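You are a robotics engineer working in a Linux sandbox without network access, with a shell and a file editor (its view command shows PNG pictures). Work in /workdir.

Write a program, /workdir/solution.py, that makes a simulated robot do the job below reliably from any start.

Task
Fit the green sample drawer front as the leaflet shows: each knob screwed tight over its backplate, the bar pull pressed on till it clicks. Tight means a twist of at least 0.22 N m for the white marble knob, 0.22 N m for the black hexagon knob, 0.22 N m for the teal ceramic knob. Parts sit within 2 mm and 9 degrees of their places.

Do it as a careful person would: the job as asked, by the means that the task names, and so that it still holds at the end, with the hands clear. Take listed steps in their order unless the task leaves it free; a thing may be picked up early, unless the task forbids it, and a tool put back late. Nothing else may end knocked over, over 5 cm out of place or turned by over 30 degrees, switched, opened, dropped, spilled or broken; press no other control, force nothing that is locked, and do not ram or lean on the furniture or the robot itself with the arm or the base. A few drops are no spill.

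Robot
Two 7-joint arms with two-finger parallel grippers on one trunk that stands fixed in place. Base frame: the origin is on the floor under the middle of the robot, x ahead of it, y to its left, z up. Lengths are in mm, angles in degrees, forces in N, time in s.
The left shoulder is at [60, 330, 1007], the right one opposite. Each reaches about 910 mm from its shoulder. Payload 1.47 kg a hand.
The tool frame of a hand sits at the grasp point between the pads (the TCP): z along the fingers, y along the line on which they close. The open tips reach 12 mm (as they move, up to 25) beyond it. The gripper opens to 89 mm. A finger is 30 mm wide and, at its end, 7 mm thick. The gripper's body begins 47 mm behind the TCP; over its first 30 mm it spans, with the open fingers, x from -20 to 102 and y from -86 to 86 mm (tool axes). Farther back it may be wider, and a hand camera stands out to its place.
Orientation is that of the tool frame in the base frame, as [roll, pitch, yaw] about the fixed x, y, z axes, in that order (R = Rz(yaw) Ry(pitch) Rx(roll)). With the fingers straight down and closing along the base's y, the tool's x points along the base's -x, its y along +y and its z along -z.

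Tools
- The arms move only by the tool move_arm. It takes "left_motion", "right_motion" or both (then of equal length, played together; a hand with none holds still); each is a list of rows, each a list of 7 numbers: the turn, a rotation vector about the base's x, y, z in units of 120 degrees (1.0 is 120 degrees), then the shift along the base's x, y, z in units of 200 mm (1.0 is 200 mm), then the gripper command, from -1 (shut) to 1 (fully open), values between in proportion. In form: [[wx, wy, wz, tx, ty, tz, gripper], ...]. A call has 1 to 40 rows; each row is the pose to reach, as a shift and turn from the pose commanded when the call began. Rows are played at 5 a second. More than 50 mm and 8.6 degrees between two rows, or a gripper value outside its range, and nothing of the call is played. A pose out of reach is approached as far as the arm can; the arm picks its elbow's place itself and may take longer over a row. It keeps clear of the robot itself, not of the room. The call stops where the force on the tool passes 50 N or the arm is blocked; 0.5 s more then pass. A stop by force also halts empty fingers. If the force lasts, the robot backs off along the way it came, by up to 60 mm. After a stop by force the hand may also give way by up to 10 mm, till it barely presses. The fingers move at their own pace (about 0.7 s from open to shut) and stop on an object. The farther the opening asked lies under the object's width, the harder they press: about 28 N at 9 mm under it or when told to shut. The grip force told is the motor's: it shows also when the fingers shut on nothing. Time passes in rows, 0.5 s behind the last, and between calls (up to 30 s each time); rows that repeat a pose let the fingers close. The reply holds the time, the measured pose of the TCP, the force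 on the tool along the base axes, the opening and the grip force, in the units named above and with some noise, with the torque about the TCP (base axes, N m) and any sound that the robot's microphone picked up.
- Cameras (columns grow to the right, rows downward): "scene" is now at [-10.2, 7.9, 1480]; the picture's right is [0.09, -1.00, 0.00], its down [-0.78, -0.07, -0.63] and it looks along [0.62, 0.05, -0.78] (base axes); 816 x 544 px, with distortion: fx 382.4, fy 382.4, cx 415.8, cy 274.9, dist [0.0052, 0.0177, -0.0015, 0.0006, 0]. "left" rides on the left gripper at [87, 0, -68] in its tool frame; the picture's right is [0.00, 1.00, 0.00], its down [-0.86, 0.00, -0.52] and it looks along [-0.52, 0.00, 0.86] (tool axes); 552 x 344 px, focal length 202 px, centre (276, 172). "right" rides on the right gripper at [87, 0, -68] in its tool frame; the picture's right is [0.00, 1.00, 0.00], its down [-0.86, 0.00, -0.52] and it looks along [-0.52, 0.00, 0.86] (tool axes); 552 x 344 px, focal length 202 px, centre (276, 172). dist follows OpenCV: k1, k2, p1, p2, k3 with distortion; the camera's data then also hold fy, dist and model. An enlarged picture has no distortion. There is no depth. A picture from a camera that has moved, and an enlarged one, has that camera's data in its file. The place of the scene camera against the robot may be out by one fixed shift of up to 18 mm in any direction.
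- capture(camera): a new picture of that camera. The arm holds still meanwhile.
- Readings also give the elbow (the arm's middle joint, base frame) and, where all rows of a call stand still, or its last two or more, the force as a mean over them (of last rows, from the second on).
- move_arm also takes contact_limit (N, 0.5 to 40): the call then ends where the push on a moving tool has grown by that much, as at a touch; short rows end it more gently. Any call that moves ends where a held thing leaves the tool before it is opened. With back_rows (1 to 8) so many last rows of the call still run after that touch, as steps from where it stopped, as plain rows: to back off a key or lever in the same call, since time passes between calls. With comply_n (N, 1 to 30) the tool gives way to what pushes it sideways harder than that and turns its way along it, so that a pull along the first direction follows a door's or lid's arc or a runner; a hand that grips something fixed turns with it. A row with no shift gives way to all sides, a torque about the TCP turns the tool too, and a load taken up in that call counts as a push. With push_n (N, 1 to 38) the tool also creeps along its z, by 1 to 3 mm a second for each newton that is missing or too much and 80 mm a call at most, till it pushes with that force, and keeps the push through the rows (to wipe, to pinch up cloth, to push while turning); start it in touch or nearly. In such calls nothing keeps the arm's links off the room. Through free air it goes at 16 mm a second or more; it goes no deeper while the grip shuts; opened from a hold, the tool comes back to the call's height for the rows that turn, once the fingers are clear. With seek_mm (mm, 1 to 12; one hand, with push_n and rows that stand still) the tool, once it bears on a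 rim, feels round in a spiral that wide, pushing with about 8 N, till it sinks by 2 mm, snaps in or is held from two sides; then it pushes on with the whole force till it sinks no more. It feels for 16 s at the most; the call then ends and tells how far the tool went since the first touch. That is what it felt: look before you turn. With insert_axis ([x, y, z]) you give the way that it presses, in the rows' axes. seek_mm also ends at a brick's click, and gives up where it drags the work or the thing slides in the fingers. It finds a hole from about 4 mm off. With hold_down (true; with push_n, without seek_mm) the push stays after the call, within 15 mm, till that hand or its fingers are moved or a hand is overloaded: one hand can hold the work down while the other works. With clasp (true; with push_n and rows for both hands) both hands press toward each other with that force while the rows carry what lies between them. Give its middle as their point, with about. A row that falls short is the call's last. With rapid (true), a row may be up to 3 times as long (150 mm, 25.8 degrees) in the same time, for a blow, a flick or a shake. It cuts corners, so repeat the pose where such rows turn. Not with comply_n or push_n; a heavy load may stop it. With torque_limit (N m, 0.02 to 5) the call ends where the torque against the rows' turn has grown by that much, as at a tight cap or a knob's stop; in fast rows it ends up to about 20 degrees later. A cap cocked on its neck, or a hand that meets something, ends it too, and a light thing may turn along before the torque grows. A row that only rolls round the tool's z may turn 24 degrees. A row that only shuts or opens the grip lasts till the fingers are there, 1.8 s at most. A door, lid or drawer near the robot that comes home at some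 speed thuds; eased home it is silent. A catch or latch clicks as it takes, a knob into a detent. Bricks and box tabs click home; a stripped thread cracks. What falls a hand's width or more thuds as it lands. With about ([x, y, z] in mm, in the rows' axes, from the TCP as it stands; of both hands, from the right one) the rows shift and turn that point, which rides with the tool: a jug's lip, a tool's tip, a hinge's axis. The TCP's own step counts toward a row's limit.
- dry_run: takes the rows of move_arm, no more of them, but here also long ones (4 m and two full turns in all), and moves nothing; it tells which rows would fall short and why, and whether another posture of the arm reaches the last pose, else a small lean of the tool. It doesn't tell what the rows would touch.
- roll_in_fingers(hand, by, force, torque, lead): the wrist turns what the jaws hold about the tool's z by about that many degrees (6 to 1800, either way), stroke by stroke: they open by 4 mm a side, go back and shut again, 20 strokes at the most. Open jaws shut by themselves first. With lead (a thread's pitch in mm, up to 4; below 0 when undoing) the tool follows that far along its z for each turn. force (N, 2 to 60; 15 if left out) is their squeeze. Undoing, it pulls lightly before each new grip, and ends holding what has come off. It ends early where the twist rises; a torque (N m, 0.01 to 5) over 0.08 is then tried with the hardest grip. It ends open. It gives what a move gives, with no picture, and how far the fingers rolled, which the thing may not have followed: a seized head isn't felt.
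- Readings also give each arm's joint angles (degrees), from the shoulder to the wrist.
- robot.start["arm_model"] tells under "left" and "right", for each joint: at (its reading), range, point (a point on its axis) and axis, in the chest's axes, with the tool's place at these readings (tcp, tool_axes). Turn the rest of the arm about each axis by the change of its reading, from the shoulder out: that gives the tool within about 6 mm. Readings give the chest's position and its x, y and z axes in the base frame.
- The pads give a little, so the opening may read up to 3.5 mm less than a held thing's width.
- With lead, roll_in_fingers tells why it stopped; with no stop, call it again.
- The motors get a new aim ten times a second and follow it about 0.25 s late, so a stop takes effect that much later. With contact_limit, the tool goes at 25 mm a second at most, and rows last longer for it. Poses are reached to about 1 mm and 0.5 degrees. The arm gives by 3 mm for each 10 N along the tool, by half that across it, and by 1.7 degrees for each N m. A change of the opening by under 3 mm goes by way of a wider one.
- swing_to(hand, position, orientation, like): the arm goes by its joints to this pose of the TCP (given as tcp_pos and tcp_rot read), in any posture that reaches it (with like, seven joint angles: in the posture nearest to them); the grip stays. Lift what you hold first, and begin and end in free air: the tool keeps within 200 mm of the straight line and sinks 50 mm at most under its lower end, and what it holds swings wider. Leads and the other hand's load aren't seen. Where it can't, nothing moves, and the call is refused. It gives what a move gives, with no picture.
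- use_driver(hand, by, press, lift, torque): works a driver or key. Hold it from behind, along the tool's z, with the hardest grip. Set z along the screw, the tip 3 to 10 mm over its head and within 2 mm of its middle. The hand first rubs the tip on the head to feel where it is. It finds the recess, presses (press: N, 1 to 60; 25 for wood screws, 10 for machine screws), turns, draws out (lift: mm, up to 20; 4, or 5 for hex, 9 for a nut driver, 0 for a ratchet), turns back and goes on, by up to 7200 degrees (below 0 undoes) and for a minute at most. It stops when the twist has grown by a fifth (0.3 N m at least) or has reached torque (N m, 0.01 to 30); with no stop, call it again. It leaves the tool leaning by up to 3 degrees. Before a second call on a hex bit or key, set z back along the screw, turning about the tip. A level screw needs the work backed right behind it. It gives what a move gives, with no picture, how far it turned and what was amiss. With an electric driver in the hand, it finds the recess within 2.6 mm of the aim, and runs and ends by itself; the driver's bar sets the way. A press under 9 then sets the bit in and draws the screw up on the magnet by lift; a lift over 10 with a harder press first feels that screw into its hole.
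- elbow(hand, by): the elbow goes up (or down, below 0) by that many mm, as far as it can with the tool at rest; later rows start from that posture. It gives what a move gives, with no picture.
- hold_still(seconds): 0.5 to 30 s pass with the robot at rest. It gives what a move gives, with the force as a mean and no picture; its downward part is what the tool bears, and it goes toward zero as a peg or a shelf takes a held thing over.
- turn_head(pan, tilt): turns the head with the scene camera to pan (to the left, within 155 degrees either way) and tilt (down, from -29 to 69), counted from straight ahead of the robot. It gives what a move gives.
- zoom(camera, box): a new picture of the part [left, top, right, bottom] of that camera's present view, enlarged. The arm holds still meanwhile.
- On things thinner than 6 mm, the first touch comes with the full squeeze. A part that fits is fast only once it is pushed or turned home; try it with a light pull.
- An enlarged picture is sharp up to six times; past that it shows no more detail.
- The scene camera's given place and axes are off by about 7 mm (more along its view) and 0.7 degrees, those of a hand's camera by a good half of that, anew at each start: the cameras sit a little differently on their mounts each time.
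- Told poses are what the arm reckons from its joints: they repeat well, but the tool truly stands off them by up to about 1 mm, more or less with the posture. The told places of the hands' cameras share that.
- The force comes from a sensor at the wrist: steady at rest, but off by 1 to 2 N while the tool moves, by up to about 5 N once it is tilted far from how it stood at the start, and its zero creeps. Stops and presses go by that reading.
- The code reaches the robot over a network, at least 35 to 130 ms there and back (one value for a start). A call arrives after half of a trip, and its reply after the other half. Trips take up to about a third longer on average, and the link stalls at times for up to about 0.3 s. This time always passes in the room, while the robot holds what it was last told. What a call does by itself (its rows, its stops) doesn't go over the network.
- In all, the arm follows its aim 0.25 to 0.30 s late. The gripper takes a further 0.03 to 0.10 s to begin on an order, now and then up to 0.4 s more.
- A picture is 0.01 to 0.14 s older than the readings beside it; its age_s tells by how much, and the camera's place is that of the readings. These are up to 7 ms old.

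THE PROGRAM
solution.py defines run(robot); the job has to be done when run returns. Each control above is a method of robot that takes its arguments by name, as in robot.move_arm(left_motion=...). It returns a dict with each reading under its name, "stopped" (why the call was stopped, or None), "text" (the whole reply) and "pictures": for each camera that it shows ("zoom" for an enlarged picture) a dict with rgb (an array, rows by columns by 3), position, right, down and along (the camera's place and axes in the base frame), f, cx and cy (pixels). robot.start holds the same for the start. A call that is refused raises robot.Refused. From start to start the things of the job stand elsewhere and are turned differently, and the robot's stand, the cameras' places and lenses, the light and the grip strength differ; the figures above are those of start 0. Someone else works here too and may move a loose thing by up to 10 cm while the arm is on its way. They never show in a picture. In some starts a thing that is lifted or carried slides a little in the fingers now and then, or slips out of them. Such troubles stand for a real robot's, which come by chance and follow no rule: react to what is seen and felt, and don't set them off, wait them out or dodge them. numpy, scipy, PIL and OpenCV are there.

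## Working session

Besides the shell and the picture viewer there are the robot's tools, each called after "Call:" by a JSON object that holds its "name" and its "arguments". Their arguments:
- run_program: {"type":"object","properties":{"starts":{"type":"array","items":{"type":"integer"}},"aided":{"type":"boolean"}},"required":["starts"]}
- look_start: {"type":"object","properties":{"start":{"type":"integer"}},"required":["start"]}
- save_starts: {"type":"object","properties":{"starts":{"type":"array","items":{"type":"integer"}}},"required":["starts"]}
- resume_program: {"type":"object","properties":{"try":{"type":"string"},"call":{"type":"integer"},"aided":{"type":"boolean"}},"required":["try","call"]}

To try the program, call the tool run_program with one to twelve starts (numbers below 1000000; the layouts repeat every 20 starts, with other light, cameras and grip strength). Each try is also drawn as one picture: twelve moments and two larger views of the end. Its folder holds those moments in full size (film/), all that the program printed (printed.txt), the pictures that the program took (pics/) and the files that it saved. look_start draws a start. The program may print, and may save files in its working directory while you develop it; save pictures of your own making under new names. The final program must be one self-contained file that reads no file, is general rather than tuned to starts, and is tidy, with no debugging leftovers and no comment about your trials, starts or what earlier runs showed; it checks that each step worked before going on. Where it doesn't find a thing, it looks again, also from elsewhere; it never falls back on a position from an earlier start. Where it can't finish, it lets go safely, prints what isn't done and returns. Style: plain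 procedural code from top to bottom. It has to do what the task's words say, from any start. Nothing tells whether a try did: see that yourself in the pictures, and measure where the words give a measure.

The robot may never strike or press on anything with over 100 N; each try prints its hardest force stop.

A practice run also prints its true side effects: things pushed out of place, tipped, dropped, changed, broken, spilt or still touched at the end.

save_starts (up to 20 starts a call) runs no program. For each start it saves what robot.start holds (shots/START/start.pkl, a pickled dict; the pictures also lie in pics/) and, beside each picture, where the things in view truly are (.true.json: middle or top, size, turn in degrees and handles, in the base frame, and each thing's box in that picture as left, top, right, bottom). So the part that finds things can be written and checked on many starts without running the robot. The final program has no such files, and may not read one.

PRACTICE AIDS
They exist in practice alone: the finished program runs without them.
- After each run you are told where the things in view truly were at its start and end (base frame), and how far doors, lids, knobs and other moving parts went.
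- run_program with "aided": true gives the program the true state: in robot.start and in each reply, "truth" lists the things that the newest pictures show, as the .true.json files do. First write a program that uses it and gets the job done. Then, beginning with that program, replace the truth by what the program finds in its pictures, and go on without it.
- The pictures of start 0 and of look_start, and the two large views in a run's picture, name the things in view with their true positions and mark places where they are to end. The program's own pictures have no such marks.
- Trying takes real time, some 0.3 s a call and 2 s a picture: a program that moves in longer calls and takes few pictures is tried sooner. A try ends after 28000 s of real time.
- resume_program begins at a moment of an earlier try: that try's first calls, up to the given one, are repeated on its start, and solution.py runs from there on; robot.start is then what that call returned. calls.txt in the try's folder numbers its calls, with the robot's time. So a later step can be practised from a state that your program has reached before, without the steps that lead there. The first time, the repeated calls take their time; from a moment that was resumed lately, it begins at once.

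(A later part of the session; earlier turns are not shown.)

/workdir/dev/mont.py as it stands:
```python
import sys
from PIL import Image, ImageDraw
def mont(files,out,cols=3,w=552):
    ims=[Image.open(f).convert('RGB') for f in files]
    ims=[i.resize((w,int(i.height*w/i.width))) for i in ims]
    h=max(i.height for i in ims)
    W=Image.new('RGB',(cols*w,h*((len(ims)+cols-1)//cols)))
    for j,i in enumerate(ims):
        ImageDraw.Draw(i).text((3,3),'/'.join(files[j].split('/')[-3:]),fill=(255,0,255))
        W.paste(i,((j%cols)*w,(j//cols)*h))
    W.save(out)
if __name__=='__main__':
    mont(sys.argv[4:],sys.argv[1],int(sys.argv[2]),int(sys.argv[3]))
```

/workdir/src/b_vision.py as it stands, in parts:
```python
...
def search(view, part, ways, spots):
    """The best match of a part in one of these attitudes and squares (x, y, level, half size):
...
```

```bash
cd /workdir; grep -A24 "^\[ 140" runs/015_start4/detail.txt | cut -c1-230; grep -A24 "^\[ 247" runs/015_start2/detail.txt | cut -c1-230; for s in 2 4 6 8 10 11 15 17 19; do echo $s; grep "in_seat\|seek\|FAILED\|take False\|look_at.*None" runs/015_start$s/printed.txt | cut -c1-130 | head -40; done
```

```text
[ 140  0.1] take True open 52.0
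      . 140.9 move l {'left_motion': 2} pos [658.7, 354.0, 808.1] rot [-180.0, 0.1, 0.8] F [-0.3, -0.2, -1.0] open 52.0  
      . 143.1 move l {'left_motion': 8} pos [648.5, 217.2, 810.3] rot [-179.9, 0.0, 0.4] F [-0.1, 0.3, -1.1] open 52.0  
      . 144.0 move l {'left_motion': 1} pos [648.2, 215.2, 809.7] rot [-180.0, 0.0, 0.4] F [-0.1, -0.3, -0.9] open 52.0  
[ 144  0.1] look_in_hand None 0.97 [  0.5   0.  -22.4] err [-0.3  0.2 -0.7] tilt 0.8/1 yaw 0.1
      . 144.9 move l {'left_motion': 1} pos [648.3, 216.8, 804.6] rot [178.9, -0.1, 0.4] F [-0.3, 0.1, -1.2] open 52.0  
      . 148.5 move l {'left_motion': 15, 'contact_limit': 6} pos [648.4, 216.5, 789.2] rot [179.0, 0.0, 0.4] F [-1.0, -0.2, 0.2] open 52.0 stopped in row 15 (left hand): the force on the tool changed by as muc 
      . 150.1 move l {'left_motion': 5, 'push_n': 5} pos [648.3, 216.4, 788.9] rot [179.0, 0.0, 0.4] F [-3.5, 0.1, 4.7] open 52.0  
   ! move_arm  None {'push_n': 5}
      . 151.2 move l {'left_motion': 2} pos [648.5, 217.0, 809.3] rot [179.0, -0.1, 0.4] F [-0.2, -0.1, -0.7] open 52.0  
[ 151  0.0] look_in_hand None 0.98 [  0.2   0.  -22. ] err [-1.2  0.7 -0.7] tilt 0.2/0 yaw 1.0
      . 152.2 move l {'left_motion': 1} pos [648.8, 216.9, 805.3] rot [179.5, -0.1, 0.4] F [-0.2, -0.3, -0.7] open 52.0  
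      . 155.6 move l {'left_motion': 15, 'contact_limit': 6} pos [648.2, 216.8, 789.3] rot [179.5, 0.0, 0.4] F [-0.7, 0.0, 0.2] open 52.0 stopped in row 14 (left hand): the force on the tool changed by as muc 
      . 157.2 move l {'left_motion': 5, 'push_n': 5} pos [648.2, 216.6, 789.1] rot [179.5, 0.0, 0.4] F [-2.7, 0.3, 3.6] open 52.0  
   ! move_arm  None {'push_n': 5}
      . 167.2 move l {'left_motion': 5, 'push_n': 8, 'seek_mm': 4} pos [645.6, 214.3, 787.3] rot [-180.0, -0.8, 0.9] F [0.1, -0.1, 0.4] open 52.0 stopped in row 5 (left hand): it sank and bears again, or is held from 
   ! move_arm stopped in row 5 (left hand): it sank and bears again, or is held from None {'push_n': 8, 'seek_mm': 4}
[ 167  0.2] insert True foot 1.4 open 52.0
      . 168.6 move l {'left_motion': 3} pos [645.6, 214.3, 787.3] rot [-180.0, -0.8, 0.9] F [0.0, -0.1, 0.0] open 66.0  
      . 170.0 move l {'left_motion': 4} pos [645.2, 214.4, 843.0] rot [-180.0, -0.8, 0.9] F [-0.2, -0.5, 0.2] open 66.0  
      . 171.4 move l {'left_motion': 3} pos [645.0, 214.6, 842.5] rot [-180.0, -0.8, 0.9] F [-0.1, -0.4, 0.0] open 88.8  
[ 171  0.1] in_seat round  False 0.97 off [-2.2 -1.1 -0.8] tilt 0.2 yaw -0.5; err [-0.5  1.2 -0.9] tilt 0.2/0 yaw -0.4
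      . 173.5 move l {'left_motion': 6} pos [632.5, 205.3, 851.8] rot [179.7, -0.7, 35.9] F [-0.1, -0.9, -0.3] open 88.8  
      . 174.3 move l {'left_motion': 1} pos [633.8, 205.3, 852.6] rot [179.6, -0.6, 35.8] F [-0.1, -0.4, 0.1] open 88.8  
[ 174  0.1] in_seat round  False 0.97 off [-2.4 -1.3 -1. ] tilt 0.2 yaw -0.7; err [-0.7  0.9 -1.1] tilt 0.2/0 yaw -0.6
[ 247  0.0] take True open 50.1
      . 248.4 move r {'right_motion': 2} pos [620.2, -51.0, 810.2] rot [180.0, -0.3, 4.7] F [0.5, 0.1, -0.7] open 50.1  
      . 250.3 move r {'right_motion': 6} pos [698.8, -65.3, 810.2] rot [-179.9, 0.1, 44.9] F [0.0, 0.1, -0.7] open 50.1  
      . 251.1 move r {'right_motion': 1} pos [699.7, -66.0, 811.2] rot [-179.9, 0.1, 44.2] F [0.2, 0.1, -0.9] open 50.1  
[ 251  0.1] look_in_hand None 0.98 [ -0.9  -0.  -24.4] err [-0.  -0.6 -1.3] tilt 0.5/0 yaw -0.1
      . 252.2 move r {'right_motion': 1} pos [698.6, -64.9, 806.8] rot [-179.9, -0.6, 45.3] F [0.0, -0.1, -0.7] open 50.1  
      . 253.0 move r {'right_motion': 1} pos [699.9, -65.0, 806.7] rot [-179.5, -0.2, 45.3] F [0.0, 0.0, -0.8] open 50.1  
      . 256.8 move r {'right_motion': 15, 'contact_limit': 6} pos [699.3, -65.4, 790.4] rot [-179.5, -0.2, 45.3] F [-1.0, -0.1, -0.2] open 50.1 stopped in row 15 (right hand): the force on the tool changed by as mu 
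      . 258.4 move r {'right_motion': 5, 'push_n': 5} pos [699.3, -65.1, 790.3] rot [-179.6, -0.2, 45.2] F [-3.0, -0.8, 4.1] open 50.1  
   ! move_arm  None {'push_n': 5}
      . 259.5 move r {'right_motion': 2} pos [699.3, -65.9, 810.1] rot [-179.6, -0.2, 45.3] F [0.0, -0.2, -1.0] open 50.1  
[ 260  0.1] look_in_hand None 0.98 [ -1.   -0.  -23.4] err [-0.5 -0.5 -0.9] tilt 0.3/0 yaw -0.0
      . 260.5 move r {'right_motion': 1} pos [699.5, -64.7, 806.5] rot [-179.6, -0.3, 45.3] F [0.0, -0.2, -0.5] open 50.1  
      . 264.2 move r {'right_motion': 16, 'contact_limit': 6} pos [699.3, -64.7, 790.5] rot [-179.6, -0.2, 45.3] F [-0.5, -0.4, 0.3] open 50.1 stopped in row 16 (right hand): the force on the tool changed by as mu 
      . 265.9 move r {'right_motion': 5, 'push_n': 5} pos [699.2, -64.6, 790.4] rot [-179.9, -0.4, 45.2] F [-3.3, -1.4, 4.4] open 50.1  
   ! move_arm  None {'push_n': 5}
      . 274.9 move r {'right_motion': 5, 'push_n': 8, 'seek_mm': 4} pos [696.7, -66.7, 787.5] rot [179.9, -1.2, 45.1] F [0.7, 0.5, 0.4] open 50.1 stopped in row 5 (right hand): it sank and bears again, or is held fro 
   ! move_arm stopped in row 5 (right hand): it sank and bears again, or is held fro None {'push_n': 8, 'seek_mm': 4}
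[ 275  0.2] insert True foot 0.5 open 50.1
      . 276.3 move r {'right_motion': 3} pos [696.7, -66.7, 787.5] rot [179.9, -1.2, 45.1] F [-0.1, -0.1, -0.2] open 64.1  
      . 277.8 move r {'right_motion': 4} pos [696.4, -66.7, 842.3] rot [179.9, -1.2, 45.1] F [0.0, -0.2, -0.2] open 64.1  
      . 279.2 move r {'right_motion': 3} pos [696.4, -66.8, 842.4] rot [179.9, -1.2, 45.1] F [0.1, -0.1, -0.2] open 88.8  
[ 279  0.1] in_seat copper False 0.97 off [-2.  -1.5 -0.4] tilt 0.3 yaw 0.1; err [-0.4 -1.3 -0.9] tilt 0.3/0 yaw -0.0
      . 281.3 move r {'right_motion': 6} pos [694.3, -81.4, 852.4] rot [179.2, -1.0, 80.1] F [0.1, -0.1, 0.0] open 88.8  
      . 282.2 move r {'right_motion': 1} pos [693.4, -82.3, 852.6] rot [179.2, -1.0, 80.1] F [0.1, 0.0, -0.4] open 88.8  
2
[ 165  0.1] in_seat round  True 0.96 off [-0.4 -0.3 -0.5] tilt 0.2 yaw 0.6; err [ 0.2 -0.8 -0.4] tilt 0.2/0 yaw 0.6
[ 198  0.4] in_seat steppe True 0.94 off [-0.3 -0.5 -0.7] tilt 0.4 yaw 0.0; err [-0.6 -0.9 -0.6] tilt 0.4/0 yaw 0.0
   ! move_arm stopped in row 5 (right hand): it sank and bears again, or is held fro None {'push_n': 8, 'seek_mm': 4}
[ 279  0.1] in_seat copper False 0.97 off [-2.  -1.5 -0.4] tilt 0.3 yaw 0.1; err [-0.4 -1.3 -0.9] tilt 0.3/0 yaw -0.0
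[ 282  0.2] in_seat copper False 0.89 off [-1.8 -1.6 -0.7] tilt 0.1 yaw -0.0; err [-0.2 -1.4 -1.2] tilt 0.1/0 yaw -0.2
[ 286  0.2] in_seat copper False 0.88 off [-2.  -1.1 -1. ] tilt 0.2 yaw 0.1; err [-0.4 -1.  -1.5] tilt 0.2/0 yaw -0.0
[ 289  0.8] look_at copper None 0.46 [696.6 -67.  762.6] err [-0.4 -1.  -1.5] tilt 0.2/0 yaw -0.0
[ 308  0.6] look_at copper None 0.38 [689.8 -67.  776.2] err [-7.1 -1.   7.3] tilt 179.1/0 yaw 0.5
4
   ! move_arm stopped in row 5 (left hand): it sank and bears again, or is held from None {'push_n': 8, 'seek_mm': 4}
[ 171  0.1] in_seat round  False 0.97 off [-2.2 -1.1 -0.8] tilt 0.2 yaw -0.5; err [-0.5  1.2 -0.9] tilt 0.2/0 yaw -0.4
[ 174  0.1] in_seat round  False 0.97 off [-2.4 -1.3 -1. ] tilt 0.2 yaw -0.7; err [-0.7  0.9 -1.1] tilt 0.2/0 yaw -0.6
[ 178  0.1] in_seat round  False 0.96 off [-2.2 -0.8 -0.9] tilt 0.3 yaw 0.3; err [-0.5  1.4 -1. ] tilt 0.3/0 yaw 0.5
   ! move_arm  None {'push_n': 8, 'seek_mm': 4}
[ 226  0.2] in_seat round  True 0.97 off [-0.7  0.7 -0.7] tilt 0.2 yaw 0.2; err [ 0.   1.9 -0.8] tilt 0.2/0 yaw 0.3
[ 244  0.0] travel FAILED left at [661.1 256.6 813. ] for [654.8 101.3 812.5] open 0.0
[ 505  3.2] look_at steppe None 0.67 [389.5 324.6 743.9] err [ 1.5  2.6 -1.1] tilt 179.5/180 yaw -0.0
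[ 898  0.1] take False open 88.8
[ 925  0.1] travel FAILED left at [662.1 288.5 909.5] for [776.2 238.  837.4] open 88.8
[ 925  0.2] look_at steppe None 0.00 [832.4 238.  765.3] err [261.4  17.  -21.2] tilt 179.5/90 yaw 63.1
[ 952  0.1] travel FAILED left at [663.3 255.6 899.8] for [772.3 198.8 830.2] open 88.8
[ 952 17.9] look_at steppe None 0.39 [828.5 198.7 753.1] err [257.5 -22.2 -28.4] tilt 0.7/90 yaw -87.6
[ 998  0.1] travel FAILED left at [657.  255.3 928.6] for [761.8 198.8 868.9] open 88.8
[1021  0.1] travel FAILED left at [661.3 251.9 924.8] for [799.8 189.7 856.5] open 0.0
6
[ 121  0.1] travel FAILED left at [648.6 124.2 812.3] for [647.  114.1 809.8] open 0.0
[ 161  0.1] in_seat round  True 0.96 off [-0.3 -0.3  0. ] tilt 0.2 yaw 1.3; err [-0.8 -0.3 -0.6] tilt 0.2/0 yaw 1.2
[ 189  0.4] in_seat steppe True 0.95 off [-0.4  0.3  0.6] tilt 0.3 yaw -0.1; err [-1.2 -0.7  0. ] tilt 0.3/0 yaw -0.2
[ 249  0.1] in_seat copper True 0.94 off [-0.2  0.3 -0.6] tilt 0.3 yaw 0.6; err [-0.4  0.2 -1.2] tilt 0.3/0 yaw 0.5
[ 302  0.2] in_seat round  None 0.46 off [-0.3 -0.3  0. ] tilt 0.2 yaw 1.3; err [-0.8 -0.3 -0.6] tilt 0.2/0 yaw 1.2
[ 473  0.1] in_seat white  True 0.84 off [-0.9 -0.8  0.9] tilt 0.1 yaw 0.0; err [-0.5 -1.8  0.3] tilt 0.1/0 yaw 0.0
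[ 498  0.3] in_seat steppe True 0.57 off [-0.8  0.1  0.5] tilt 0.2 yaw 0.0; err [ 0.3  0.  -0. ] tilt 0.2/0 yaw -0.1
   ! move_arm  None {'push_n': 8, 'seek_mm': 4}
[ 694  0.1] in_seat black  True 0.97 off [-0.7 -0.5 -0.3] tilt 0.2 yaw 0.3; err [-0.6  0.5 -0.8] tilt 0.2/0 yaw 0.2
[ 710  0.1] in_seat copper True 0.62 off [-0.3  0.2 -0.1] tilt 0.4 yaw 0.3; err [-0.4  0.2 -0.7] tilt 0.4/0 yaw 0.2
[ 875  0.1] in_seat teal c True 0.76 off [-1.6 -1.   1.2] tilt 0.2 yaw 0.0; err [-0.7 -1.   0.7] tilt 0.2/0 yaw 0.0
[ 910  0.3] in_seat bar pu False 0.94 off [-1.9  1.8  2.6] tilt 2.0 yaw -0.1; err [-0.6  1.4  2.1] tilt 2.0/0 yaw -0.2
[ 912  0.4] in_seat bar pu True 0.88 off [-1.3  0.7  1.2] tilt 1.5 yaw 0.2; err [-0.6  0.5  0.7] tilt 1.5/0 yaw 0.1
8
[ 142  0.1] in_seat round  True 0.96 off [-0.4  0.6 -0.7] tilt 0.3 yaw 0.1; err [ 0.6  1.2 -1.2] tilt 0.3/0 yaw 0.1
[ 173  0.2] in_seat steppe True 0.94 off [-0.4  0.6 -0.8] tilt 0.5 yaw -0.0; err [-0.5  1.2 -1.3] tilt 0.5/0 yaw -0.0
[ 204  0.1] in_seat copper True 0.89 off [-0.2  0.7 -0.7] tilt 0.2 yaw -0.0; err [ 0.7  1.3 -1.3] tilt 0.2/0 yaw -0.1
[ 265  0.1] in_seat round  True 0.51 off [-0.3  0.2 -0.4] tilt 0.1 yaw -0.7; err [ 0.7  0.8 -0.9] tilt 0.1/0 yaw -0.7
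[ 440  0.1] in_seat white  True 0.73 off [-0.3  0.2  0.2] tilt 0.2 yaw 0.0; err [ 0.8  0.9 -0.3] tilt 0.2/0 yaw 0.0
[ 471  0.3] in_seat steppe True 0.68 off [-0.1 -0.6 -0.5] tilt 0.4 yaw -0.2; err [ 0.1 -0.5 -1.2] tilt 0.4/0 yaw -0.3
[ 524  0.1] in_seat black  False 0.98 off [-1.6 -1.3  5.5] tilt 0.1 yaw 12.4; err [ 0.6 -0.2 -1.2] tilt 0.1/0 yaw 0.3
[ 527  0.1] travel FAILED right at [647.8  95.4 840.3] for [659.5  95.7 848.1] open 88.3
[ 527  0.1] in_seat black  False 0.97 off [-1.3 -1.2  5.4] tilt 0.2 yaw 12.3; err [ 0.8 -0.  -1.3] tilt 0.2/0 yaw 0.2
[ 530  0.1] in_seat black  False 0.97 off [-1.3 -0.9  5.2] tilt 0.2 yaw 12.3; err [ 0.8  0.1 -1.5] tilt 0.2/0 yaw 0.2
[ 711  0.1] in_seat black  True 0.99 off [0.1 0.7 0.1] tilt 0.2 yaw -0.2; err [ 1.1  1.4 -0.4] tilt 0.2/0 yaw -0.3
[ 735  0.1] in_seat copper True 0.63 off [-0.1  0.5 -0.5] tilt 0.1 yaw 0.1; err [-0.1 -0.4 -1.3] tilt 0.1/0 yaw 0.0
[ 912  0.1] in_seat teal c True 0.66 off [0.1 0.9 0.4] tilt 0.1 yaw 0.0; err [ 1.1  0.  -0.3] tilt 0.1/0 yaw 0.0
[ 929  0.1] travel FAILED right at [528.4 -32.8 829.1] for [568.1  99.9 832.4] open 0.0
[1049  0.1] travel FAILED left at [422.9  18.  809.8] for [423.7  17.2 774.5] open 16.1
[1076  0.1] take False open 33.6
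[1163 13.6] look_at bar pu None 0.60 [474.  100.9 753.7] err [  0.8 -45.1  21.7] tilt 2.6/92 yaw 31.2
[1217  0.3] look_at bar pu None 0.01 [471.3 100.5 754.2] err [-21.3  88.6  -0.3] tilt 2.1/166 yaw -63.1
10
   ! move_arm  None {'push_n': 8, 'seek_mm': 4}
[ 156  0.1] in_seat round  False 0.96 off [-2.1 -0.1 -0.3] tilt 0.2 yaw -0.2; err [-0.2  0.6 -1.2] tilt 0.2/0 yaw -0.3
[ 158  0.1] in_seat round  False 0.94 off [-2.1 -0.3 -0.4] tilt 0.2 yaw 0.5; err [-0.2  0.5 -1.3] tilt 0.2/0 yaw 0.4
[ 162  0.1] in_seat round  True 0.96 off [-2.  -0.3 -0.1] tilt 0.3 yaw 2.2; err [-0.1  0.5 -1. ] tilt 0.3/0 yaw 2.1
   ! move_arm  None {'push_n': 8, 'seek_mm': 4}
[ 217  0.4] in_seat steppe True 0.94 off [-1.  -1.  -0.3] tilt 0.4 yaw -1.6; err [-0.2 -0.3 -1.2] tilt 0.4/0 yaw 0.4
[ 248  0.2] in_seat copper True 0.82 off [-0.2 -0.3 -0.7] tilt 0.1 yaw 0.2; err [-0.5  0.5 -1.7] tilt 0.1/0 yaw 0.2
[ 307  0.2] in_seat round  None 0.45 off [-2.  -0.3 -0.1] tilt 0.3 yaw 2.2; err [-1.1  1.5 -1. ] tilt 0.3/0 yaw 2.1
[ 510  0.0] in_seat white  True 0.80 off [0.6 0.1 0.7] tilt 0.3 yaw 0.0; err [ 0.5 -0.2 -0.2] tilt 0.3/0 yaw 0.0
[ 537  0.3] in_seat steppe True 0.66 off [-0.1  0.  -0.6] tilt 0.4 yaw -1.7; err [ 1.4 -0.1 -0.6] tilt 0.4/0 yaw 0.2
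[ 599  0.1] in_seat black  False 0.99 off [-1.3  0.   5.6] tilt 0.2 yaw -28.6; err [ 0.2  1.  -0.4] tilt 0.2/0 yaw 0.3
[ 601  0.1] travel FAILED right at [648.1  94.9 835.2] for [659.   93.6 841.5] open 88.8
[ 601  0.1] in_seat black  False 0.97 off [-1.3  0.2  5.8] tilt 0.1 yaw -28.8; err [ 0.2  1.1 -0.2] tilt 0.1/0 yaw 0.2
[ 604  0.1] in_seat black  False 0.97 off [-0.7 -0.2  5.7] tilt 0.1 yaw -28.5; err [ 0.8  0.8 -0.3] tilt 0.1/0 yaw 0.4
[ 787  0.1] in_seat black  True 0.97 off [-0.3  0.  -0. ] tilt 0.3 yaw -3.7; err [ 0.5 -0.2 -0.9] tilt 0.3/0 yaw 0.3
[ 809  0.1] in_seat copper True 0.53 off [ 0.2  0.1 -0.4] tilt 0.5 yaw 0.4; err [ 0.6  0.  -0.5] tilt 0.5/0 yaw 0.4
[ 987  0.1] in_seat teal c True 0.73 off [0.5 0.  0.8] tilt 0.4 yaw 0.0; err [ 1.1 -0.   0.8] tilt 0.4/0 yaw 0.0
[1024  0.4] in_seat bar pu True 0.95 off [-0.4 -0.3 -0.3] tilt 0.4 yaw 0.8; err [ 1.2  0.7 -0.3] tilt 0.4/0 yaw -0.3
11
[ 116  0.1] take False open 65.5
[ 155  0.1] in_seat round  True 0.96 off [-0.6 -0.2 -0.6] tilt 0.1 yaw 0.3; err [-0.9  0.1 -0.4] tilt 0.1/0 yaw 0.3
[ 171  0.0] travel FAILED left at [708.2 320.3 812.5] for [697.6  -0.6 811.5] open 0.0
[ 201  0.1] take False open 53.5
[ 246  0.3] in_seat steppe True 0.95 off [-0.6 -0.4 -0.4] tilt 0.1 yaw 0.0; err [-0.9 -1.  -0.2] tilt 0.1/0 yaw 0.0
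[ 315  0.1] travel FAILED left at [619.    1.1 799.6] for [619.    0.7 799.1] open 0.0
[ 541  0.1] in_seat copper True 0.79 off [ 0.   0.1 -0.5] tilt 0.1 yaw 0.3; err [-1.6  0.8 -0.8] tilt 0.1/0 yaw 0.3
[ 556  0.1] travel FAILED right at [ 803.4 -350.6  823.3] for [616.  118.2 812.7] open 0.0
[ 702  0.1] in_seat round  True 0.58 off [-0.7 -0.5 -0.2] tilt 0.1 yaw -0.3; err [-1.  -0.1 -0. ] tilt 0.1/0 yaw -0.3
[ 880  0.1] in_seat white  True 0.76 off [-1.1 -0.2  0.4] tilt 0.4 yaw 0.0; err [-0.3 -0.8  0.6] tilt 0.4/0 yaw 0.0
[ 902  0.1] travel FAILED right at [ 662.9 -151.8  824.3] for [697.6   0.8 824.4] open 0.0
[ 933  0.1] take False open 50.5
[ 964  0.4] in_seat steppe True 0.63 off [-0.7 -0.7 -0.2] tilt 0.4 yaw -0.0; err [-1.2  0.  -0.4] tilt 0.4/0 yaw -0.0
[1140  0.1] in_seat black  True 0.98 off [-0.8 -0.6 -0.1] tilt 0.1 yaw -3.0; err [-1.4  0.1 -0.3] tilt 0.1/0 yaw 0.0
[1182  0.2] in_seat copper True 0.61 off [-0.4 -0.3 -0.2] tilt 0.1 yaw 0.2; err [-1.   0.4 -0.5] tilt 0.1/0 yaw 0.2
[1360  0.1] in_seat teal c True 0.72 off [-0.8  0.1  0.8] tilt 0.2 yaw 0.0; err [-0.4  0.8  0.6] tilt 0.2/0 yaw 0.0
[1412  0.5] in_seat bar pu True 0.94 off [-1.4  0.7  1.7] tilt 1.4 yaw -0.5; err [-1.8  1.1  1.5] tilt 1.4/0 yaw -0.5
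15
[  36  0.1] travel FAILED left at [529.9 149.4 788.1] for [529.2 148.8 781. ] open 0.0
[ 134  0.1] in_seat round  True 0.96 off [-0.2  0.7 -0.4] tilt 0.1 yaw 0.5; err [ 1.1  1.4 -0.8] tilt 0.1/0 yaw 0.4
[ 164  0.3] in_seat steppe True 0.95 off [-0.3  0.2 -0.4] tilt 0.6 yaw 0.1; err [ 0.9  1.  -0.8] tilt 0.6/0 yaw 0.0
[ 193  0.2] in_seat copper True 0.70 off [-0.   0.7 -0.4] tilt 0.2 yaw -0.6; err [ 1.   1.4 -0.9] tilt 0.2/0 yaw 0.3
[ 254  0.1] in_seat round  True 0.51 off [ 0.   0.5 -0.3] tilt 0.0 yaw -0.0; err [ 0.4  1.2 -0.7] tilt 0.0/0 yaw -0.1
[ 428  0.1] in_seat white  True 0.90 off [-0.3  0.2  0.4] tilt 0.7 yaw 0.0; err [1.1 0.8 0. ] tilt 0.7/0 yaw 0.0
[ 452  0.3] in_seat steppe True 0.64 off [ 0.1 -0.4  0. ] tilt 0.1 yaw 0.1; err [ 1.   0.2 -0.4] tilt 0.1/0 yaw 0.2
[ 625  0.1] in_seat black  True 0.97 off [ 0.1  0.  -0.4] tilt 0.1 yaw -0.5; err [-0.   0.6 -0.8] tilt 0.1/0 yaw -0.4
[ 663  0.2] in_seat copper True 0.60 off [ 0.4 -0.1 -0.5] tilt 0.2 yaw -0.4; err [ 0.3 -0.4 -1. ] tilt 0.2/0 yaw 0.7
[ 844  0.0] in_seat teal c True 0.81 off [0.3 0.  0.7] tilt 0.2 yaw 0.0; err [0.3 0.7 0.3] tilt 0.2/0 yaw 0.0
[ 879  0.4] in_seat bar pu True 0.94 off [1.1 0.1 0.9] tilt 1.2 yaw 0.4; err [0.7 0.4 0.5] tilt 1.2/0 yaw 0.4
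17
   ! move_arm stopped in row 5 (left hand): it sank and bears again, or is held from None {'push_n': 8, 'seek_mm': 4}
[ 154  0.1] in_seat round  False 0.96 off [-2.   0.5 -0.3] tilt 0.1 yaw -0.4; err [-0.1  0.8 -1.2] tilt 0.1/0 yaw 0.6
[ 157  0.1] in_seat round  True 0.94 off [-1.9  0.2 -0.4] tilt 0.2 yaw -2.5; err [-0.   0.5 -1.3] tilt 0.2/0 yaw -1.5
   ! move_arm  None {'push_n': 8, 'seek_mm': 4}
[ 210  0.3] in_seat steppe False 0.93 off [-2.  -1.4 -0.3] tilt 0.6 yaw -0.6; err [-0.1  0.9 -1.2] tilt 0.6/0 yaw 0.5
[ 213  0.4] in_seat steppe False 0.93 off [-1.9 -1.3 -1. ] tilt 0.8 yaw -0.6; err [ 0.1  1.  -1.9] tilt 0.8/0 yaw 0.4
[ 217  0.3] in_seat steppe False 0.88 off [-2.2 -0.8 -1. ] tilt 0.9 yaw -0.4; err [-0.2  1.4 -1.9] tilt 0.9/0 yaw 0.7
   ! move_arm  None {'push_n': 8, 'seek_mm': 4}
[ 269  0.3] in_seat steppe True 0.94 off [ 0.3  1.4 -0.5] tilt 0.4 yaw -1.0; err [ 0.3  0.7 -1.4] tilt 0.4/0 yaw -0.0
[ 300  0.2] in_seat copper True 0.82 off [ 0.5  0.5 -0.4] tilt 0.1 yaw 0.0; err [ 0.5  0.7 -1.4] tilt 0.1/0 yaw 0.0
[ 364  0.2] in_seat round  True 0.54 off [-0.3  0.7 -0.2] tilt 0.1 yaw -0.9; err [-0.3  1.  -1.1] tilt 0.1/0 yaw 0.2
[ 544  0.1] in_seat white  True 0.83 off [0.2 0.4 0.2] tilt 0.3 yaw 0.0; err [ 1.2  0.7 -0.7] tilt 0.3/0 yaw 0.0
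[ 602  0.3] in_seat steppe True 0.66 off [0.4 1.  0. ] tilt 0.2 yaw -0.9; err [ 0.3  0.2 -0.9] tilt 0.2/0 yaw 0.1
[ 779  0.1] in_seat black  True 0.98 off [ 0.2  0.1 -0.2] tilt 0.1 yaw -1.3; err [ 0.2  0.4 -1.1] tilt 0.1/0 yaw -0.3
[ 861  0.1] in_seat copper True 0.62 off [ 0.2 -0.7 -0.4] tilt 0.2 yaw -0.0; err [1.  0.3 0.1] tilt 0.2/0 yaw -0.0
[1038  0.1] in_seat teal c True 0.74 off [-1.  -0.6  0.8] tilt 0.2 yaw 0.0; err [1.8 1.5 1.4] tilt 0.2/0 yaw 0.0
[1075  0.3] in_seat bar pu True 0.95 off [-0.6  1.1  2.3] tilt 1.4 yaw -0.2; err [1.2 1.7 2.9] tilt 1.4/0 yaw -0.2
19
   ! move_arm stopped in row 5 (left hand): it sank and bears again, or is held from None {'push_n': 8, 'seek_mm': 4}
[ 154  0.1] in_seat round  False 0.95 off [-2.3 -0.7 -0.1] tilt 0.1 yaw 0.5; err [ 0.4 -0.8 -0.2] tilt 0.1/0 yaw 0.5
[ 157  0.1] in_seat round  False 0.93 off [-2.4 -0.7 -0.2] tilt 0.2 yaw 0.2; err [ 0.2 -0.7 -0.3] tilt 0.2/0 yaw 0.2
[ 161  0.1] in_seat round  False 0.96 off [-2.  -0.5 -0.3] tilt 0.1 yaw 0.5; err [ 0.7 -0.5 -0.4] tilt 0.1/0 yaw 0.4
   ! move_arm  None {'push_n': 8, 'seek_mm': 4}
[ 209  0.1] in_seat round  True 0.96 off [-0.4  0.7 -0.3] tilt 0.3 yaw -0.3; err [ 1.3 -0.3 -0.4] tilt 0.3/0 yaw -1.3
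[ 248  0.2] in_seat steppe True 0.93 off [ 0.4  0.6 -0.1] tilt 0.5 yaw -0.1; err [ 1.  -0.5 -0.2] tilt 0.5/0 yaw -0.2
[ 277  0.1] in_seat copper True 0.89 off [ 0.5  0.7 -0.6] tilt 0.1 yaw 0.3; err [ 1.1 -0.3 -0.8] tilt 0.1/0 yaw 0.2
[ 342  0.1] in_seat round  None 0.49 off [-0.4  0.7 -0.3] tilt 0.3 yaw -0.3; err [ 0.3 -0.3 -0.4] tilt 0.3/0 yaw -1.3
[ 521  0.0] in_seat white  True 0.86 off [-0.6  0.4  0.6] tilt 0.5 yaw 0.0; err [ 1.2 -0.6  0.5] tilt 0.5/0 yaw 0.0
[ 544  0.1] take False open 49.9
[ 576  0.3] in_seat steppe True 0.61 off [-0.4 -0.3 -0.4] tilt 0.4 yaw 0.1; err [ 0.1 -1.  -0.9] tilt 0.4/0 yaw -0.1
[ 647  0.1] in_seat black  False 0.98 off [-1.8 -1.3  5.3] tilt 0.1 yaw -2.1; err [ 0.7 -0.9 -0.2] tilt 0.1/0 yaw -0.3
[ 650  0.1] in_seat black  False 0.94 off [-1.9 -1.2  4.9] tilt 0.2 yaw -2.3; err [ 0.7 -0.8 -0.6] tilt 0.2/0 yaw -0.5
[ 654  0.1] in_seat black  False 0.92 off [-2.  -0.9  5.3] tilt 0.6 yaw -2.2; err [ 0.7 -0.6 -0.2] tilt 0.6/0 yaw -0.3
[ 830  0.1] in_seat black  True 0.89 off [-0.5 -0.3  0.2] tilt 0.6 yaw 5.6; err [ 1.  -1.2  0.1] tilt 0.6/0 yaw -0.5
[ 853  0.2] in_seat copper True 0.58 off [-0.4 -0.8 -0.6] tilt 0.2 yaw 0.0; err [ 0.8 -0.5 -1.2] tilt 0.2/0 yaw -0.2
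[1032  0.1] in_seat teal c True 0.77 off [ 0.3 -0.5  0.7] tilt 0.2 yaw 0.0; err [ 0.5 -0.1  0.2] tilt 0.2/0 yaw 0.0
[1070  0.3] in_seat bar pu True 0.94 off [-0.3 -0.5  1. ] tilt 1.1 yaw -0.0; err [ 0.3 -0.2  0.5] tilt 1.1/0 yaw -0.2
```

```bash
cd /workdir; grep -c seek runs/01[125]_*/printed.txt; python3 - <<'E'
import re,glob
for f in sorted(glob.glob('runs/015_*/detail.txt')):
    L=open(f).read().split('\n'); print(f)
    for l in L:
        if 'calibrate_hand' in l: print('  ',l[:110])
    n=0
    for i,l in enumerate(L):
        if "'push_n': 5}" in l and l.startswith('      .') and "5, 'push" in l:
            j=max(k for k in range(i) if 'look_in_hand' in L[k])
            m=re.search(r'pos (\[.*?\]) rot (\[.*?\]) F (\[.*?\]) open (\S+)',l)
            nxt=[x for x in L[i+2:i+3]][0]
            print('   ',l.split()[1],l.split()[3],m.group(1),m.group(2),m.group(3),m.group(4),L[j].split('None')[1][:60], 'OK '+nxt.split('True')[1][:10] if 'insert True' in nxt else '--')
            n+=1
            if n>6: break
E
```

```text
runs/011_start0/printed.txt:2
runs/011_start3/printed.txt:2
runs/012_start1/printed.txt:4
runs/012_start11/printed.txt:1
runs/012_start12/printed.txt:6
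runs/012_start14/printed.txt:3
runs/012_start16/printed.txt:0
runs/012_start17/printed.txt:6
runs/012_start18/printed.txt:0
runs/012_start2/printed.txt:1
runs/012_start4/printed.txt:4
runs/012_start5/printed.txt:4
runs/012_start7/printed.txt:1
runs/012_start9/printed.txt:1
runs/015_start10/printed.txt:2
runs/015_start11/printed.txt:0
runs/015_start13/printed.txt:0
runs/015_start15/printed.txt:0
runs/015_start17/printed.txt:3
runs/015_start19/printed.txt:2
runs/015_start2/printed.txt:1
runs/015_start4/printed.txt:2
runs/015_start6/printed.txt:1
runs/015_start8/printed.txt:0
runs/015_start10/detail.txt
   [  43  0.8] calibrate_hand left [615.4  99.8 763.1] yaw -0.02 mount [ 3.5  2.  -1.8]
   [  82  0.9] calibrate_hand right [616.1 100.  764. ] yaw -0.03 mount [ 7.6  3.3 -6.6]
    127.0 l [648.5, 215.1, 789.2] [179.5, -1.3, -44.8] [-1.9, 0.3, 3.7] 52.0  0.97 [  0.3   0.  -22.8] err [-0.9 -0.4 -0.8] tilt 0.9/1 ya --
    133.9 l [648.3, 214.4, 788.7] [179.2, -0.9, -45.3] [-2.4, 1.0, 3.8] 52.0  0.97 [  0.2   0.  -22.6] err [-0.8  0.  -1.3] tilt 0.2/1 ya --
    188.3 l [646.3, 99.9, 791.7] [-179.3, -0.2, 0.0] [-3.9, 1.3, 4.0] 40.0  0.96 [  1.4  -0.  -25.5] err [-0.4  0.3 -0.8] tilt 1.3/1 ya --
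    195.1 l [646.5, 98.9, 791.8] [-179.4, -0.2, -0.6] [-4.2, 0.6, 4.9] 40.0  0.95 [  1.4  -0.  -25.7] err [ 0.6 -0.4 -1.1] tilt 0.2/0 ya --
    243.5 l [647.9, -15.7, 786.8] [179.3, -0.8, 0.2] [-3.5, 1.8, 3.9] 50.0  0.98 [  0.3   0.  -22.1] err [-0.4 -0.4 -1.1] tilt 0.9/1 ya OK  foot 1.6 
    312.6 l [648.9, 213.5, 811.9] [-179.1, 1.2, -18.9] [-1.1, -1.7, 3.7] 33.6  0.79 [ -0.4  -0.2 -38.2] err [ 0.7  0.1 -0.9] tilt 1.3/2 ya OK  foot 10.6
    542.2 r [642.4, 89.9, 811.8] [-179.6, -0.3, 55.9] [-1.1, -1.1, 4.0] 32.0  0.90 [ 11.6   0.  -37.5] err [0.5 0.6 0.2] tilt 0.3/1 yaw - OK  foot 10.3
runs/015_start11/detail.txt
   [  43  0.9] calibrate_hand left [664.3  -0.7 764.2] yaw 0.00 mount [  3.3  -1.5 -11.4]
   [  82  0.9] calibrate_hand right [664.    0.7 763.8] yaw -0.01 mount [ 0.8 -4.6  1.8]
    150.7 l [697.5, 114.5, 787.0] [-179.9, -0.1, -45.3] [-1.9, 1.1, 4.6] 52.0  0.97 [  0.2  -0.  -21.8] err [-0.4 -0.  -0.2] tilt 0.2/0 ya OK  foot 1.0 
    242.5 l [697.9, -0.6, 781.4] [179.8, 0.0, -89.9] [-2.0, 1.8, 4.0] 76.0  0.95 [  0.2   0.  -16.6] err [-0.1 -0.7  0.4] tilt 0.3/1 ya OK  foot 0.6 
    536.7 r [697.3, -114.3, 787.2] [-180.0, -0.5, 0.4] [-0.9, 0.2, 0.3] 50.0  0.98 [ -0.3   0.  -23.7] err [-1.7  0.3 -0.7] tilt 0.6/0 ya OK  foot -0.3
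    706.7 l [697.8, 114.5, 812.6] [-179.5, 1.5, -19.1] [-1.8, 1.2, 4.1] 33.5  0.94 [  0.4  -0.1 -37.2] err [-1.1 -0.4  0.1] tilt 1.8/3 ya OK  foot 11.2
    970.0 r [697.1, -0.8, 811.9] [-179.6, -0.3, 55.9] [0.0, 0.4, 4.3] 32.0  0.87 [  0.5  -0.  -37. ] err [-0.7  0.7 -0.4] tilt 0.6/0 ya OK  foot 11.1
    1186.8 r [698.2, -114.8, 812.3] [-178.8, 3.8, 11.0] [-0.2, -0.6, 3.7] 34.8  0.88 [  2.   -0.4 -37.3] err [-0.1  0.9 -0.2] tilt 4.3/5 ya OK  foot 11.2
    1392.2 r [617.3, 1.1, 820.9] [-178.1, -0.3, 90.5] [-2.2, -1.0, 4.8] 14.0  0.77 [  0.5  -0.5 -47.1] err [-0.1 -1.2 -0.3] tilt 2.1/0 ya --
runs/015_start13/detail.txt
   [  60  1.5] calibrate_hand left [565.5  50.1 763.5] yaw -0.01 mount [-1.9  3.2 -3.8]
runs/015_start15/detail.txt
   [  41  0.9] calibrate_hand left [565.8  50.8 763.6] yaw -0.06 mount [-0.2  4.7 -2.2]
   [  81  0.8] calibrate_hand right [565.5  50.6 763.6] yaw 0.04 mount [-1.7  2.8  1.5]
    122.4 l [599.2, 164.7, 789.3] [-179.9, 0.7, -44.9] [-3.7, 1.0, 3.6] 52.0  0.98 [ -0.6  -0.  -23.2] err [ 0.1  1.  -0.9] tilt 0.2/0 ya --
    129.8 l [598.8, 165.7, 786.8] [-179.9, -0.1, -44.9] [-0.4, 0.3, 0.1] 52.0  0.98 [ -0.6  -0.  -23.1] err [-0.1  0.6 -0.7] tilt 0.3/0 ya OK  foot 0.1 
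    159.2 l [597.8, 50.6, 788.2] [180.0, -0.1, 0.2] [-1.7, 1.3, 4.3] 40.0  0.95 [  1.1  -0.  -25.2] err [ 0.2  0.9 -0.7] tilt 0.3/0 ya OK  foot -0.6
    188.2 l [599.0, -64.0, 787.2] [179.2, -0.1, -0.5] [-2.9, 1.1, 5.2] 49.9  0.98 [ -0.    0.  -23.6] err [ 0.7  0.4 -0.9] tilt 1.1/1 ya OK  foot 0.0 
    258.7 l [598.4, 165.8, 811.8] [-179.9, 0.8, -19.0] [-0.9, 0.3, 3.5] 33.6  0.92 [  0.3  -0.1 -38. ] err [ 0.5  0.7 -0.8] tilt 0.9/1 ya OK  foot 10.2
    456.4 r [598.3, 50.5, 811.9] [179.8, -0.9, -3.8] [-3.9, -4.4, 4.6] 32.0  0.89 [ -0.1  -0.  -37.5] err [ 0.1  0.7 -0.4] tilt 0.5/0 ya OK  foot 10.8
    667.7 r [599.6, -64.1, 812.3] [-179.3, 1.2, 26.0] [-2.6, -2.0, 4.7] 34.7  0.88 [ -0.1  -0.4 -37.6] err [ 1.1 -0.1 -0.2] tilt 1.6/2 ya OK  foot 11.1
runs/015_start17/detail.txt
   [  43  0.8] calibrate_hand left [665.6 100.3 763.1] yaw 0.03 mount [-0.8 -0.4  2.7]
   [  83  0.9] calibrate_hand right [666.4 101.  764.6] yaw 0.01 mount [-2.5  1.4 -1.2]
    133.1 l [698.7, 214.5, 790.9] [-179.4, -0.6, -44.2] [-3.2, 0.4, 4.5] 51.9  0.97 [ -1.3  -0.  -25.1] err [-0.7  0.9 -1.2] tilt 0.8/1 ya --
    140.2 l [699.2, 214.1, 791.1] [-179.5, -0.5, -44.2] [-2.7, 0.2, 3.4] 51.9  0.97 [ -1.1  -0.  -24.9] err [-0.4  0.3 -1. ] tilt 0.2/1 ya --
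    180.4 l [699.4, 100.2, 791.6] [180.0, -0.9, 0.0] [-3.0, 0.9, 4.0] 39.9  0.95 [ -1.3  -0.  -25.2] err [-0.5 -0.5 -0.9] tilt 0.9/0 ya --
    187.6 l [699.1, 99.9, 791.4] [179.5, -0.9, 0.0] [-2.8, 0.8, 3.9] 39.9  0.95 [ -1.    0.  -25.2] err [ 0.2  0.6 -0.8] tilt 0.3/1 ya --
    238.7 l [699.6, 100.3, 793.3] [-179.8, 0.6, 0.0] [-4.7, -0.1, 4.5] 39.9  0.95 [ -0.8  -0.  -26.7] err [ 0.2 -0.1 -1.2] tilt 0.5/1 ya --
    246.6 l [699.4, 100.0, 793.2] [-179.9, 0.4, 0.0] [-3.0, -0.9, 5.3] 39.9  0.95 [ -0.6  -0.  -26.7] err [-0.1  0.5 -1. ] tilt 0.3/0 ya --
    294.6 l [694.1, -14.5, 787.3] [179.2, -1.0, 0.0] [-2.9, 2.4, 5.1] 50.1  0.98 [  5.1   0.  -23.5] err [-0.2  0.  -1.5] tilt 1.3/1 ya OK  foot 0.8 
runs/015_start19/detail.txt
   [  44  0.8] calibrate_hand left [616.2  99.  763.9] yaw -0.04 mount [ 0.2  2.4 -0.7]
   [  84  1.0] calibrate_hand right [616.1  99.4 763.5] yaw -0.19 mount [3.1 1.4 3. ]
    130.0 l [648.7, 214.0, 790.4] [-179.3, -0.2, -45.1] [-3.6, 0.4, 4.4] 52.0  0.96 [  0.9  -0.  -23.6] err [ 0.4 -0.5 -0.2] tilt 0.2/0 ya --
    137.9 l [649.5, 214.0, 790.8] [-179.6, -0.6, -44.5] [-3.5, 0.5, 4.5] 52.0  0.96 [  0.7  -0.  -23.2] err [ 0.1 -0.4 -0.5] tilt 0.3/0 ya --
    180.4 l [649.0, 213.8, 791.1] [179.6, -0.1, -15.2] [-3.4, 0.8, 4.8] 51.5  0.96 [  0.4   0.  -23.4] err [ 0.6 -0.3 -0.3] tilt 0.4/1 ya --
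    187.4 l [649.6, 214.1, 791.4] [-179.7, -0.5, -15.9] [-1.6, 0.8, 3.3] 51.5  0.96 [  0.3   0.  -23.2] err [ 0.5 -0.8 -0.1] tilt 0.4/0 ya --
    235.5 l [650.7, 99.6, 791.1] [-179.8, 0.1, 0.1] [-3.1, 2.9, 4.9] 40.0  0.94 [ -0.1   0.  -23.9] err [ 0.9  0.1 -0.5] tilt 0.1/0 ya --
    242.6 l [650.0, 100.0, 788.4] [-179.9, 0.0, 0.0] [-1.6, 3.0, 3.4] 40.0  0.94 [ -0.1   0.  -23.6] err [ 1.  -0.6 -0.4] tilt 0.5/0 ya OK  foot 0.9 
    272.1 l [649.8, -15.3, 787.3] [180.0, 0.0, 0.4] [-2.1, 4.2, 4.8] 49.9  0.97 [ -0.1  -0.  -22.8] err [ 0.9 -0.2 -0.8] tilt 0.3/0 ya OK  foot 0.6 
runs/015_start2/detail.txt
   [  46  0.8] calibrate_hand left [665.2  48.6 764.1] yaw 0.03 mount [4.2 0.9 3.1]
   [ 113  1.7] calibrate_hand right [665.5  49.2 763.6] yaw -0.12 mount [-2.1 -3.   5.4]
    160.2 l [698.7, 163.3, 787.8] [-179.3, -0.1, -45.2] [-3.0, 3.0, 4.1] 52.1  0.98 [ -0.8  -0.  -24.4] err [ 0.7 -0.3 -0.6] tilt 0.7/1 ya OK  foot -0.7
    192.6 l [699.1, 48.9, 788.9] [180.0, -0.5, -0.1] [-2.9, 1.8, 4.8] 40.0  0.96 [ -1.   0. -24.] err [-0.1 -0.2  0. ] tilt 0.4/0 yaw 0 OK  foot 0.8 
    258.4 r [699.3, -65.1, 790.3] [-179.6, -0.2, 45.2] [-3.0, -0.8, 4.1] 50.1  0.98 [ -0.9  -0.  -24.4] err [-0.  -0.6 -1.3] tilt 0.5/0 ya --
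    265.9 r [699.2, -64.6, 790.4] [-179.9, -0.4, 45.2] [-3.3, -1.4, 4.4] 50.1  0.98 [ -1.   -0.  -23.4] err [-0.5 -0.5 -0.9] tilt 0.3/0 ya --
runs/015_start4/detail.txt
   [  43  0.7] calibrate_hand left [615.6 101.2 763.9] yaw 0.15 mount [-0.2 -1.6 -0.6]
   [ 107  1.5] calibrate_hand right [614.8 100.7 762.9] yaw 0.08 mount [ 1.2  2.  10. ]
    150.1 l [648.3, 216.4, 788.9] [179.0, 0.0, 0.4] [-3.5, 0.1, 4.7] 52.0  0.97 [  0.5   0.  -22.4] err [-0.3  0.2 -0.7] tilt 0.8/1 ya --
    157.2 l [648.2, 216.6, 789.1] [179.5, 0.0, 0.4] [-2.7, 0.3, 3.6] 52.0  0.98 [  0.2   0.  -22. ] err [-1.2  0.7 -0.7] tilt 0.2/0 ya --
    197.6 l [649.1, 215.3, 791.6] [179.8, -0.3, -15.1] [-1.8, 0.2, 3.5] 52.0  0.98 [ -0.1   0.  -23.8] err [-0.2  1.2 -0.5] tilt 0.4/0 ya --
    204.7 l [649.0, 216.2, 791.8] [179.8, -0.3, -15.1] [-2.0, 0.1, 3.8] 52.0  0.98 [ -0.4   0.  -24.1] err [-0.9  0.7 -0.8] tilt 0.2/0 ya --
runs/015_start6/detail.txt
   [  44  0.8] calibrate_hand left [613.8  -0.9 763.4] yaw -0.11 mount [0.3 1.1 4.4]
   [  82  0.9] calibrate_hand right [614.6   0.  763.5] yaw -0.09 mount [-1.9 -1.9  0.9]
    156.4 l [647.8, 114.3, 787.0] [-179.7, -0.4, -60.2] [-1.5, 1.4, 5.2] 51.5  0.97 [  0.2  -0.  -23.8] err [ 0.  -0.5 -1.2] tilt 0.3/0 ya OK  foot -0.2
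    185.3 l [647.8, -0.8, 782.3] [-179.8, -0.6, -90.2] [-0.6, 0.6, 4.5] 76.0  0.88 [ -0.   -0.  -19.1] err [-0.4 -0.6 -0.7] tilt 1.0/1 ya OK  foot -0.2
    244.7 r [648.4, -114.7, 787.4] [179.6, -0.6, 45.5] [-1.0, -0.2, 4.6] 50.0  0.97 [ -0.5   0.  -23.8] err [-0.4  0.3 -0.8] tilt 0.4/0 ya OK  foot 0.1 
    306.5 l [646.7, 114.6, 812.0] [-179.8, 0.7, -19.6] [1.0, 0.8, -1.0] 33.5  0.80 [  0.7  -0.1 -38.2] err [-1.2 -0.7 -0.4] tilt 1.2/2 ya OK  foot 10.4
    503.4 r [649.8, 0.8, 815.5] [-179.8, -0.5, -4.0] [-1.7, -1.0, 4.8] 32.0  0.89 [ -0.7  -0.1 -37.1] err [-0.9  0.2 -0.7] tilt 0.4/1 ya --
    509.3 r [648.8, -0.9, 815.7] [-179.4, -0.3, -4.5] [-1.7, -1.0, 4.8] 32.0  0.82 [ -0.4  -0.1 -34.9] err [-1.   0.4 -0.4] tilt 0.4/1 ya --
    715.0 r [647.5, -115.7, 810.9] [179.9, 0.1, 55.7] [-1.7, -0.6, 3.6] 34.8  0.87 [  0.3   0.  -35.9] err [-0.2  0.6 -0.6] tilt 0.5/1 ya OK  foot 11.5
runs/015_start8/detail.txt
   [  44  0.8] calibrate_hand left [615.5 100.7 763.5] yaw -0.03 mount [-1.5 -1.1 -7. ]
   [  86  0.8] calibrate_hand right [615.8 100.2 763.3] yaw -0.10 mount [-0.1 -5.   9.5]
    130.5 l [649.9, 215.7, 790.8] [179.3, -0.8, -45.1] [-2.7, 0.5, 5.8] 52.0  0.98 [ -0.2   0.  -23. ] err [-0.5  0.4 -0.7] tilt 1.2/1 ya --
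    137.9 l [648.2, 215.9, 787.2] [178.9, -0.9, -45.6] [-2.0, 0.2, 4.3] 52.0  0.98 [ -0.    0.  -23.3] err [ 0.1  0.5 -0.7] tilt 0.2/0 ya OK  foot 0.4 
    167.7 l [649.0, 100.3, 788.4] [179.5, -0.2, -0.1] [-5.1, 1.3, 4.7] 40.0  0.96 [ -0.6   0.  -24.5] err [ 0.3  0.5 -1. ] tilt 0.8/0 ya OK  foot 0.4 
    198.7 l [649.4, -14.0, 787.8] [178.7, -0.1, 0.2] [-0.9, -1.1, 4.2] 49.9  0.98 [ -1.1   0.1 -23.4] err [-0.1 -0.2 -1.5] tilt 1.3/1 ya OK  foot 0.9 
    270.5 l [648.9, 215.0, 812.0] [-179.5, -0.2, -18.6] [-2.6, 0.4, 5.0] 33.6  0.83 [ -1.   -0.2 -37.9] err [-0.3 -0.2 -0.5] tilt 0.7/1 ya OK  foot 10.6
    476.5 r [642.5, 90.3, 811.7] [-179.6, -0.3, 56.0] [-0.2, -0.4, 4.3] 31.9  0.90 [ 11.3  -0.  -37. ] err [ 0.9  0.2 -0.8] tilt 0.6/0 ya OK  foot 11.5
    740.5 r [648.2, -15.4, 811.4] [-179.8, -0.5, 26.0] [-1.9, -1.5, 4.7] 34.8  0.84 [  0.5  -0.1 -37. ] err [ 1.1 -0.6 -0.1] tilt 0.4/0 ya OK  foot 11.1
```

```bash
cd /workdir; ls runs/015_start2/pics/*.png | sort -t/ -k4 -V | tail -60 | xargs -n1 basename | tr '\n' ' '; echo; grep -n "zoom\|capture" runs/015_start2/calls.txt | tail -30 | cut -c1-150
```

```text
027_left.png 031_left.png 048_right.png 052_right.png 055_right.png 059_right.png 062_right.png 066_right.png 070_right.png 073_right.png 077_right.png 081_right.png 084_right.png 088_right.png 102_zoom.png 103_zoom.png 104_zoom.png 109_zoom.png 121_zoom.png 130_zoom.png 133_zoom.png 145_zoom.png 154_zoom.png 158_zoom.png 170_zoom.png 183_zoom.png 193_zoom.png 200_zoom.png 209_zoom.png 212_zoom.png 215_zoom.png 218_zoom.png 223_zoom.png 224_zoom.png 225_zoom.png 230_zoom.png 234_zoom.png 235_zoom.png 236_zoom.png 237_zoom.png 238_zoom.png 239_zoom.png 243_left.png 246_left.png 249_left.png 252_left.png 255_left.png 259_left.png 262_left.png 265_left.png 268_left.png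 275_right.png 278_right.png 281_right.png 284_right.png 287_right.png 291_right.png 294_right.png 297_right.png 300_right.png 
183:183 286.1 s zoom
186:186 289.0 s zoom
190:190 295.5 s zoom
191:191 295.7 s zoom
192:192 295.8 s zoom
196:196 307.7 s zoom
200:200 314.4 s zoom
201:201 314.6 s zoom
202:202 314.7 s zoom
203:203 315.8 s zoom
204:204 316.0 s zoom
205:205 316.1 s zoom
208:208 323.3 s capture
211:211 326.9 s capture
214:214 330.5 s capture
217:217 334.7 s capture
220:220 338.0 s capture
223:223 341.0 s capture
226:226 346.6 s capture
229:229 349.3 s capture
232:232 353.9 s capture
238:238 363.1 s capture
241:241 366.1 s capture
244:244 369.1 s capture
247:247 373.1 s capture
250:250 376.5 s capture
253:253 379.5 s capture
256:256 383.8 s capture
259:259 386.6 s capture
262:262 391.1 s capture
```

```bash
cd /workdir; p=runs/015_start2/pics; python3 dev/mont.py /tmp/m.png 3 552 $p/158_zoom.png $p/183_zoom.png $p/209_zoom.png $p/218_zoom.png $p/230_zoom.png $p/223_zoom.png; cat $p/218_zoom.json
```

```text
{"position": [734.8, -45.5, 932.3], "right": [0.5043, -0.8635, -0.0018], "down": [-0.8301, -0.4854, 0.2742], "along": [-0.2376, -0.1367, -0.9616], "f": 504.6, "cx": 270.6, "cy": 175.7, "age_s": 0.054}
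```

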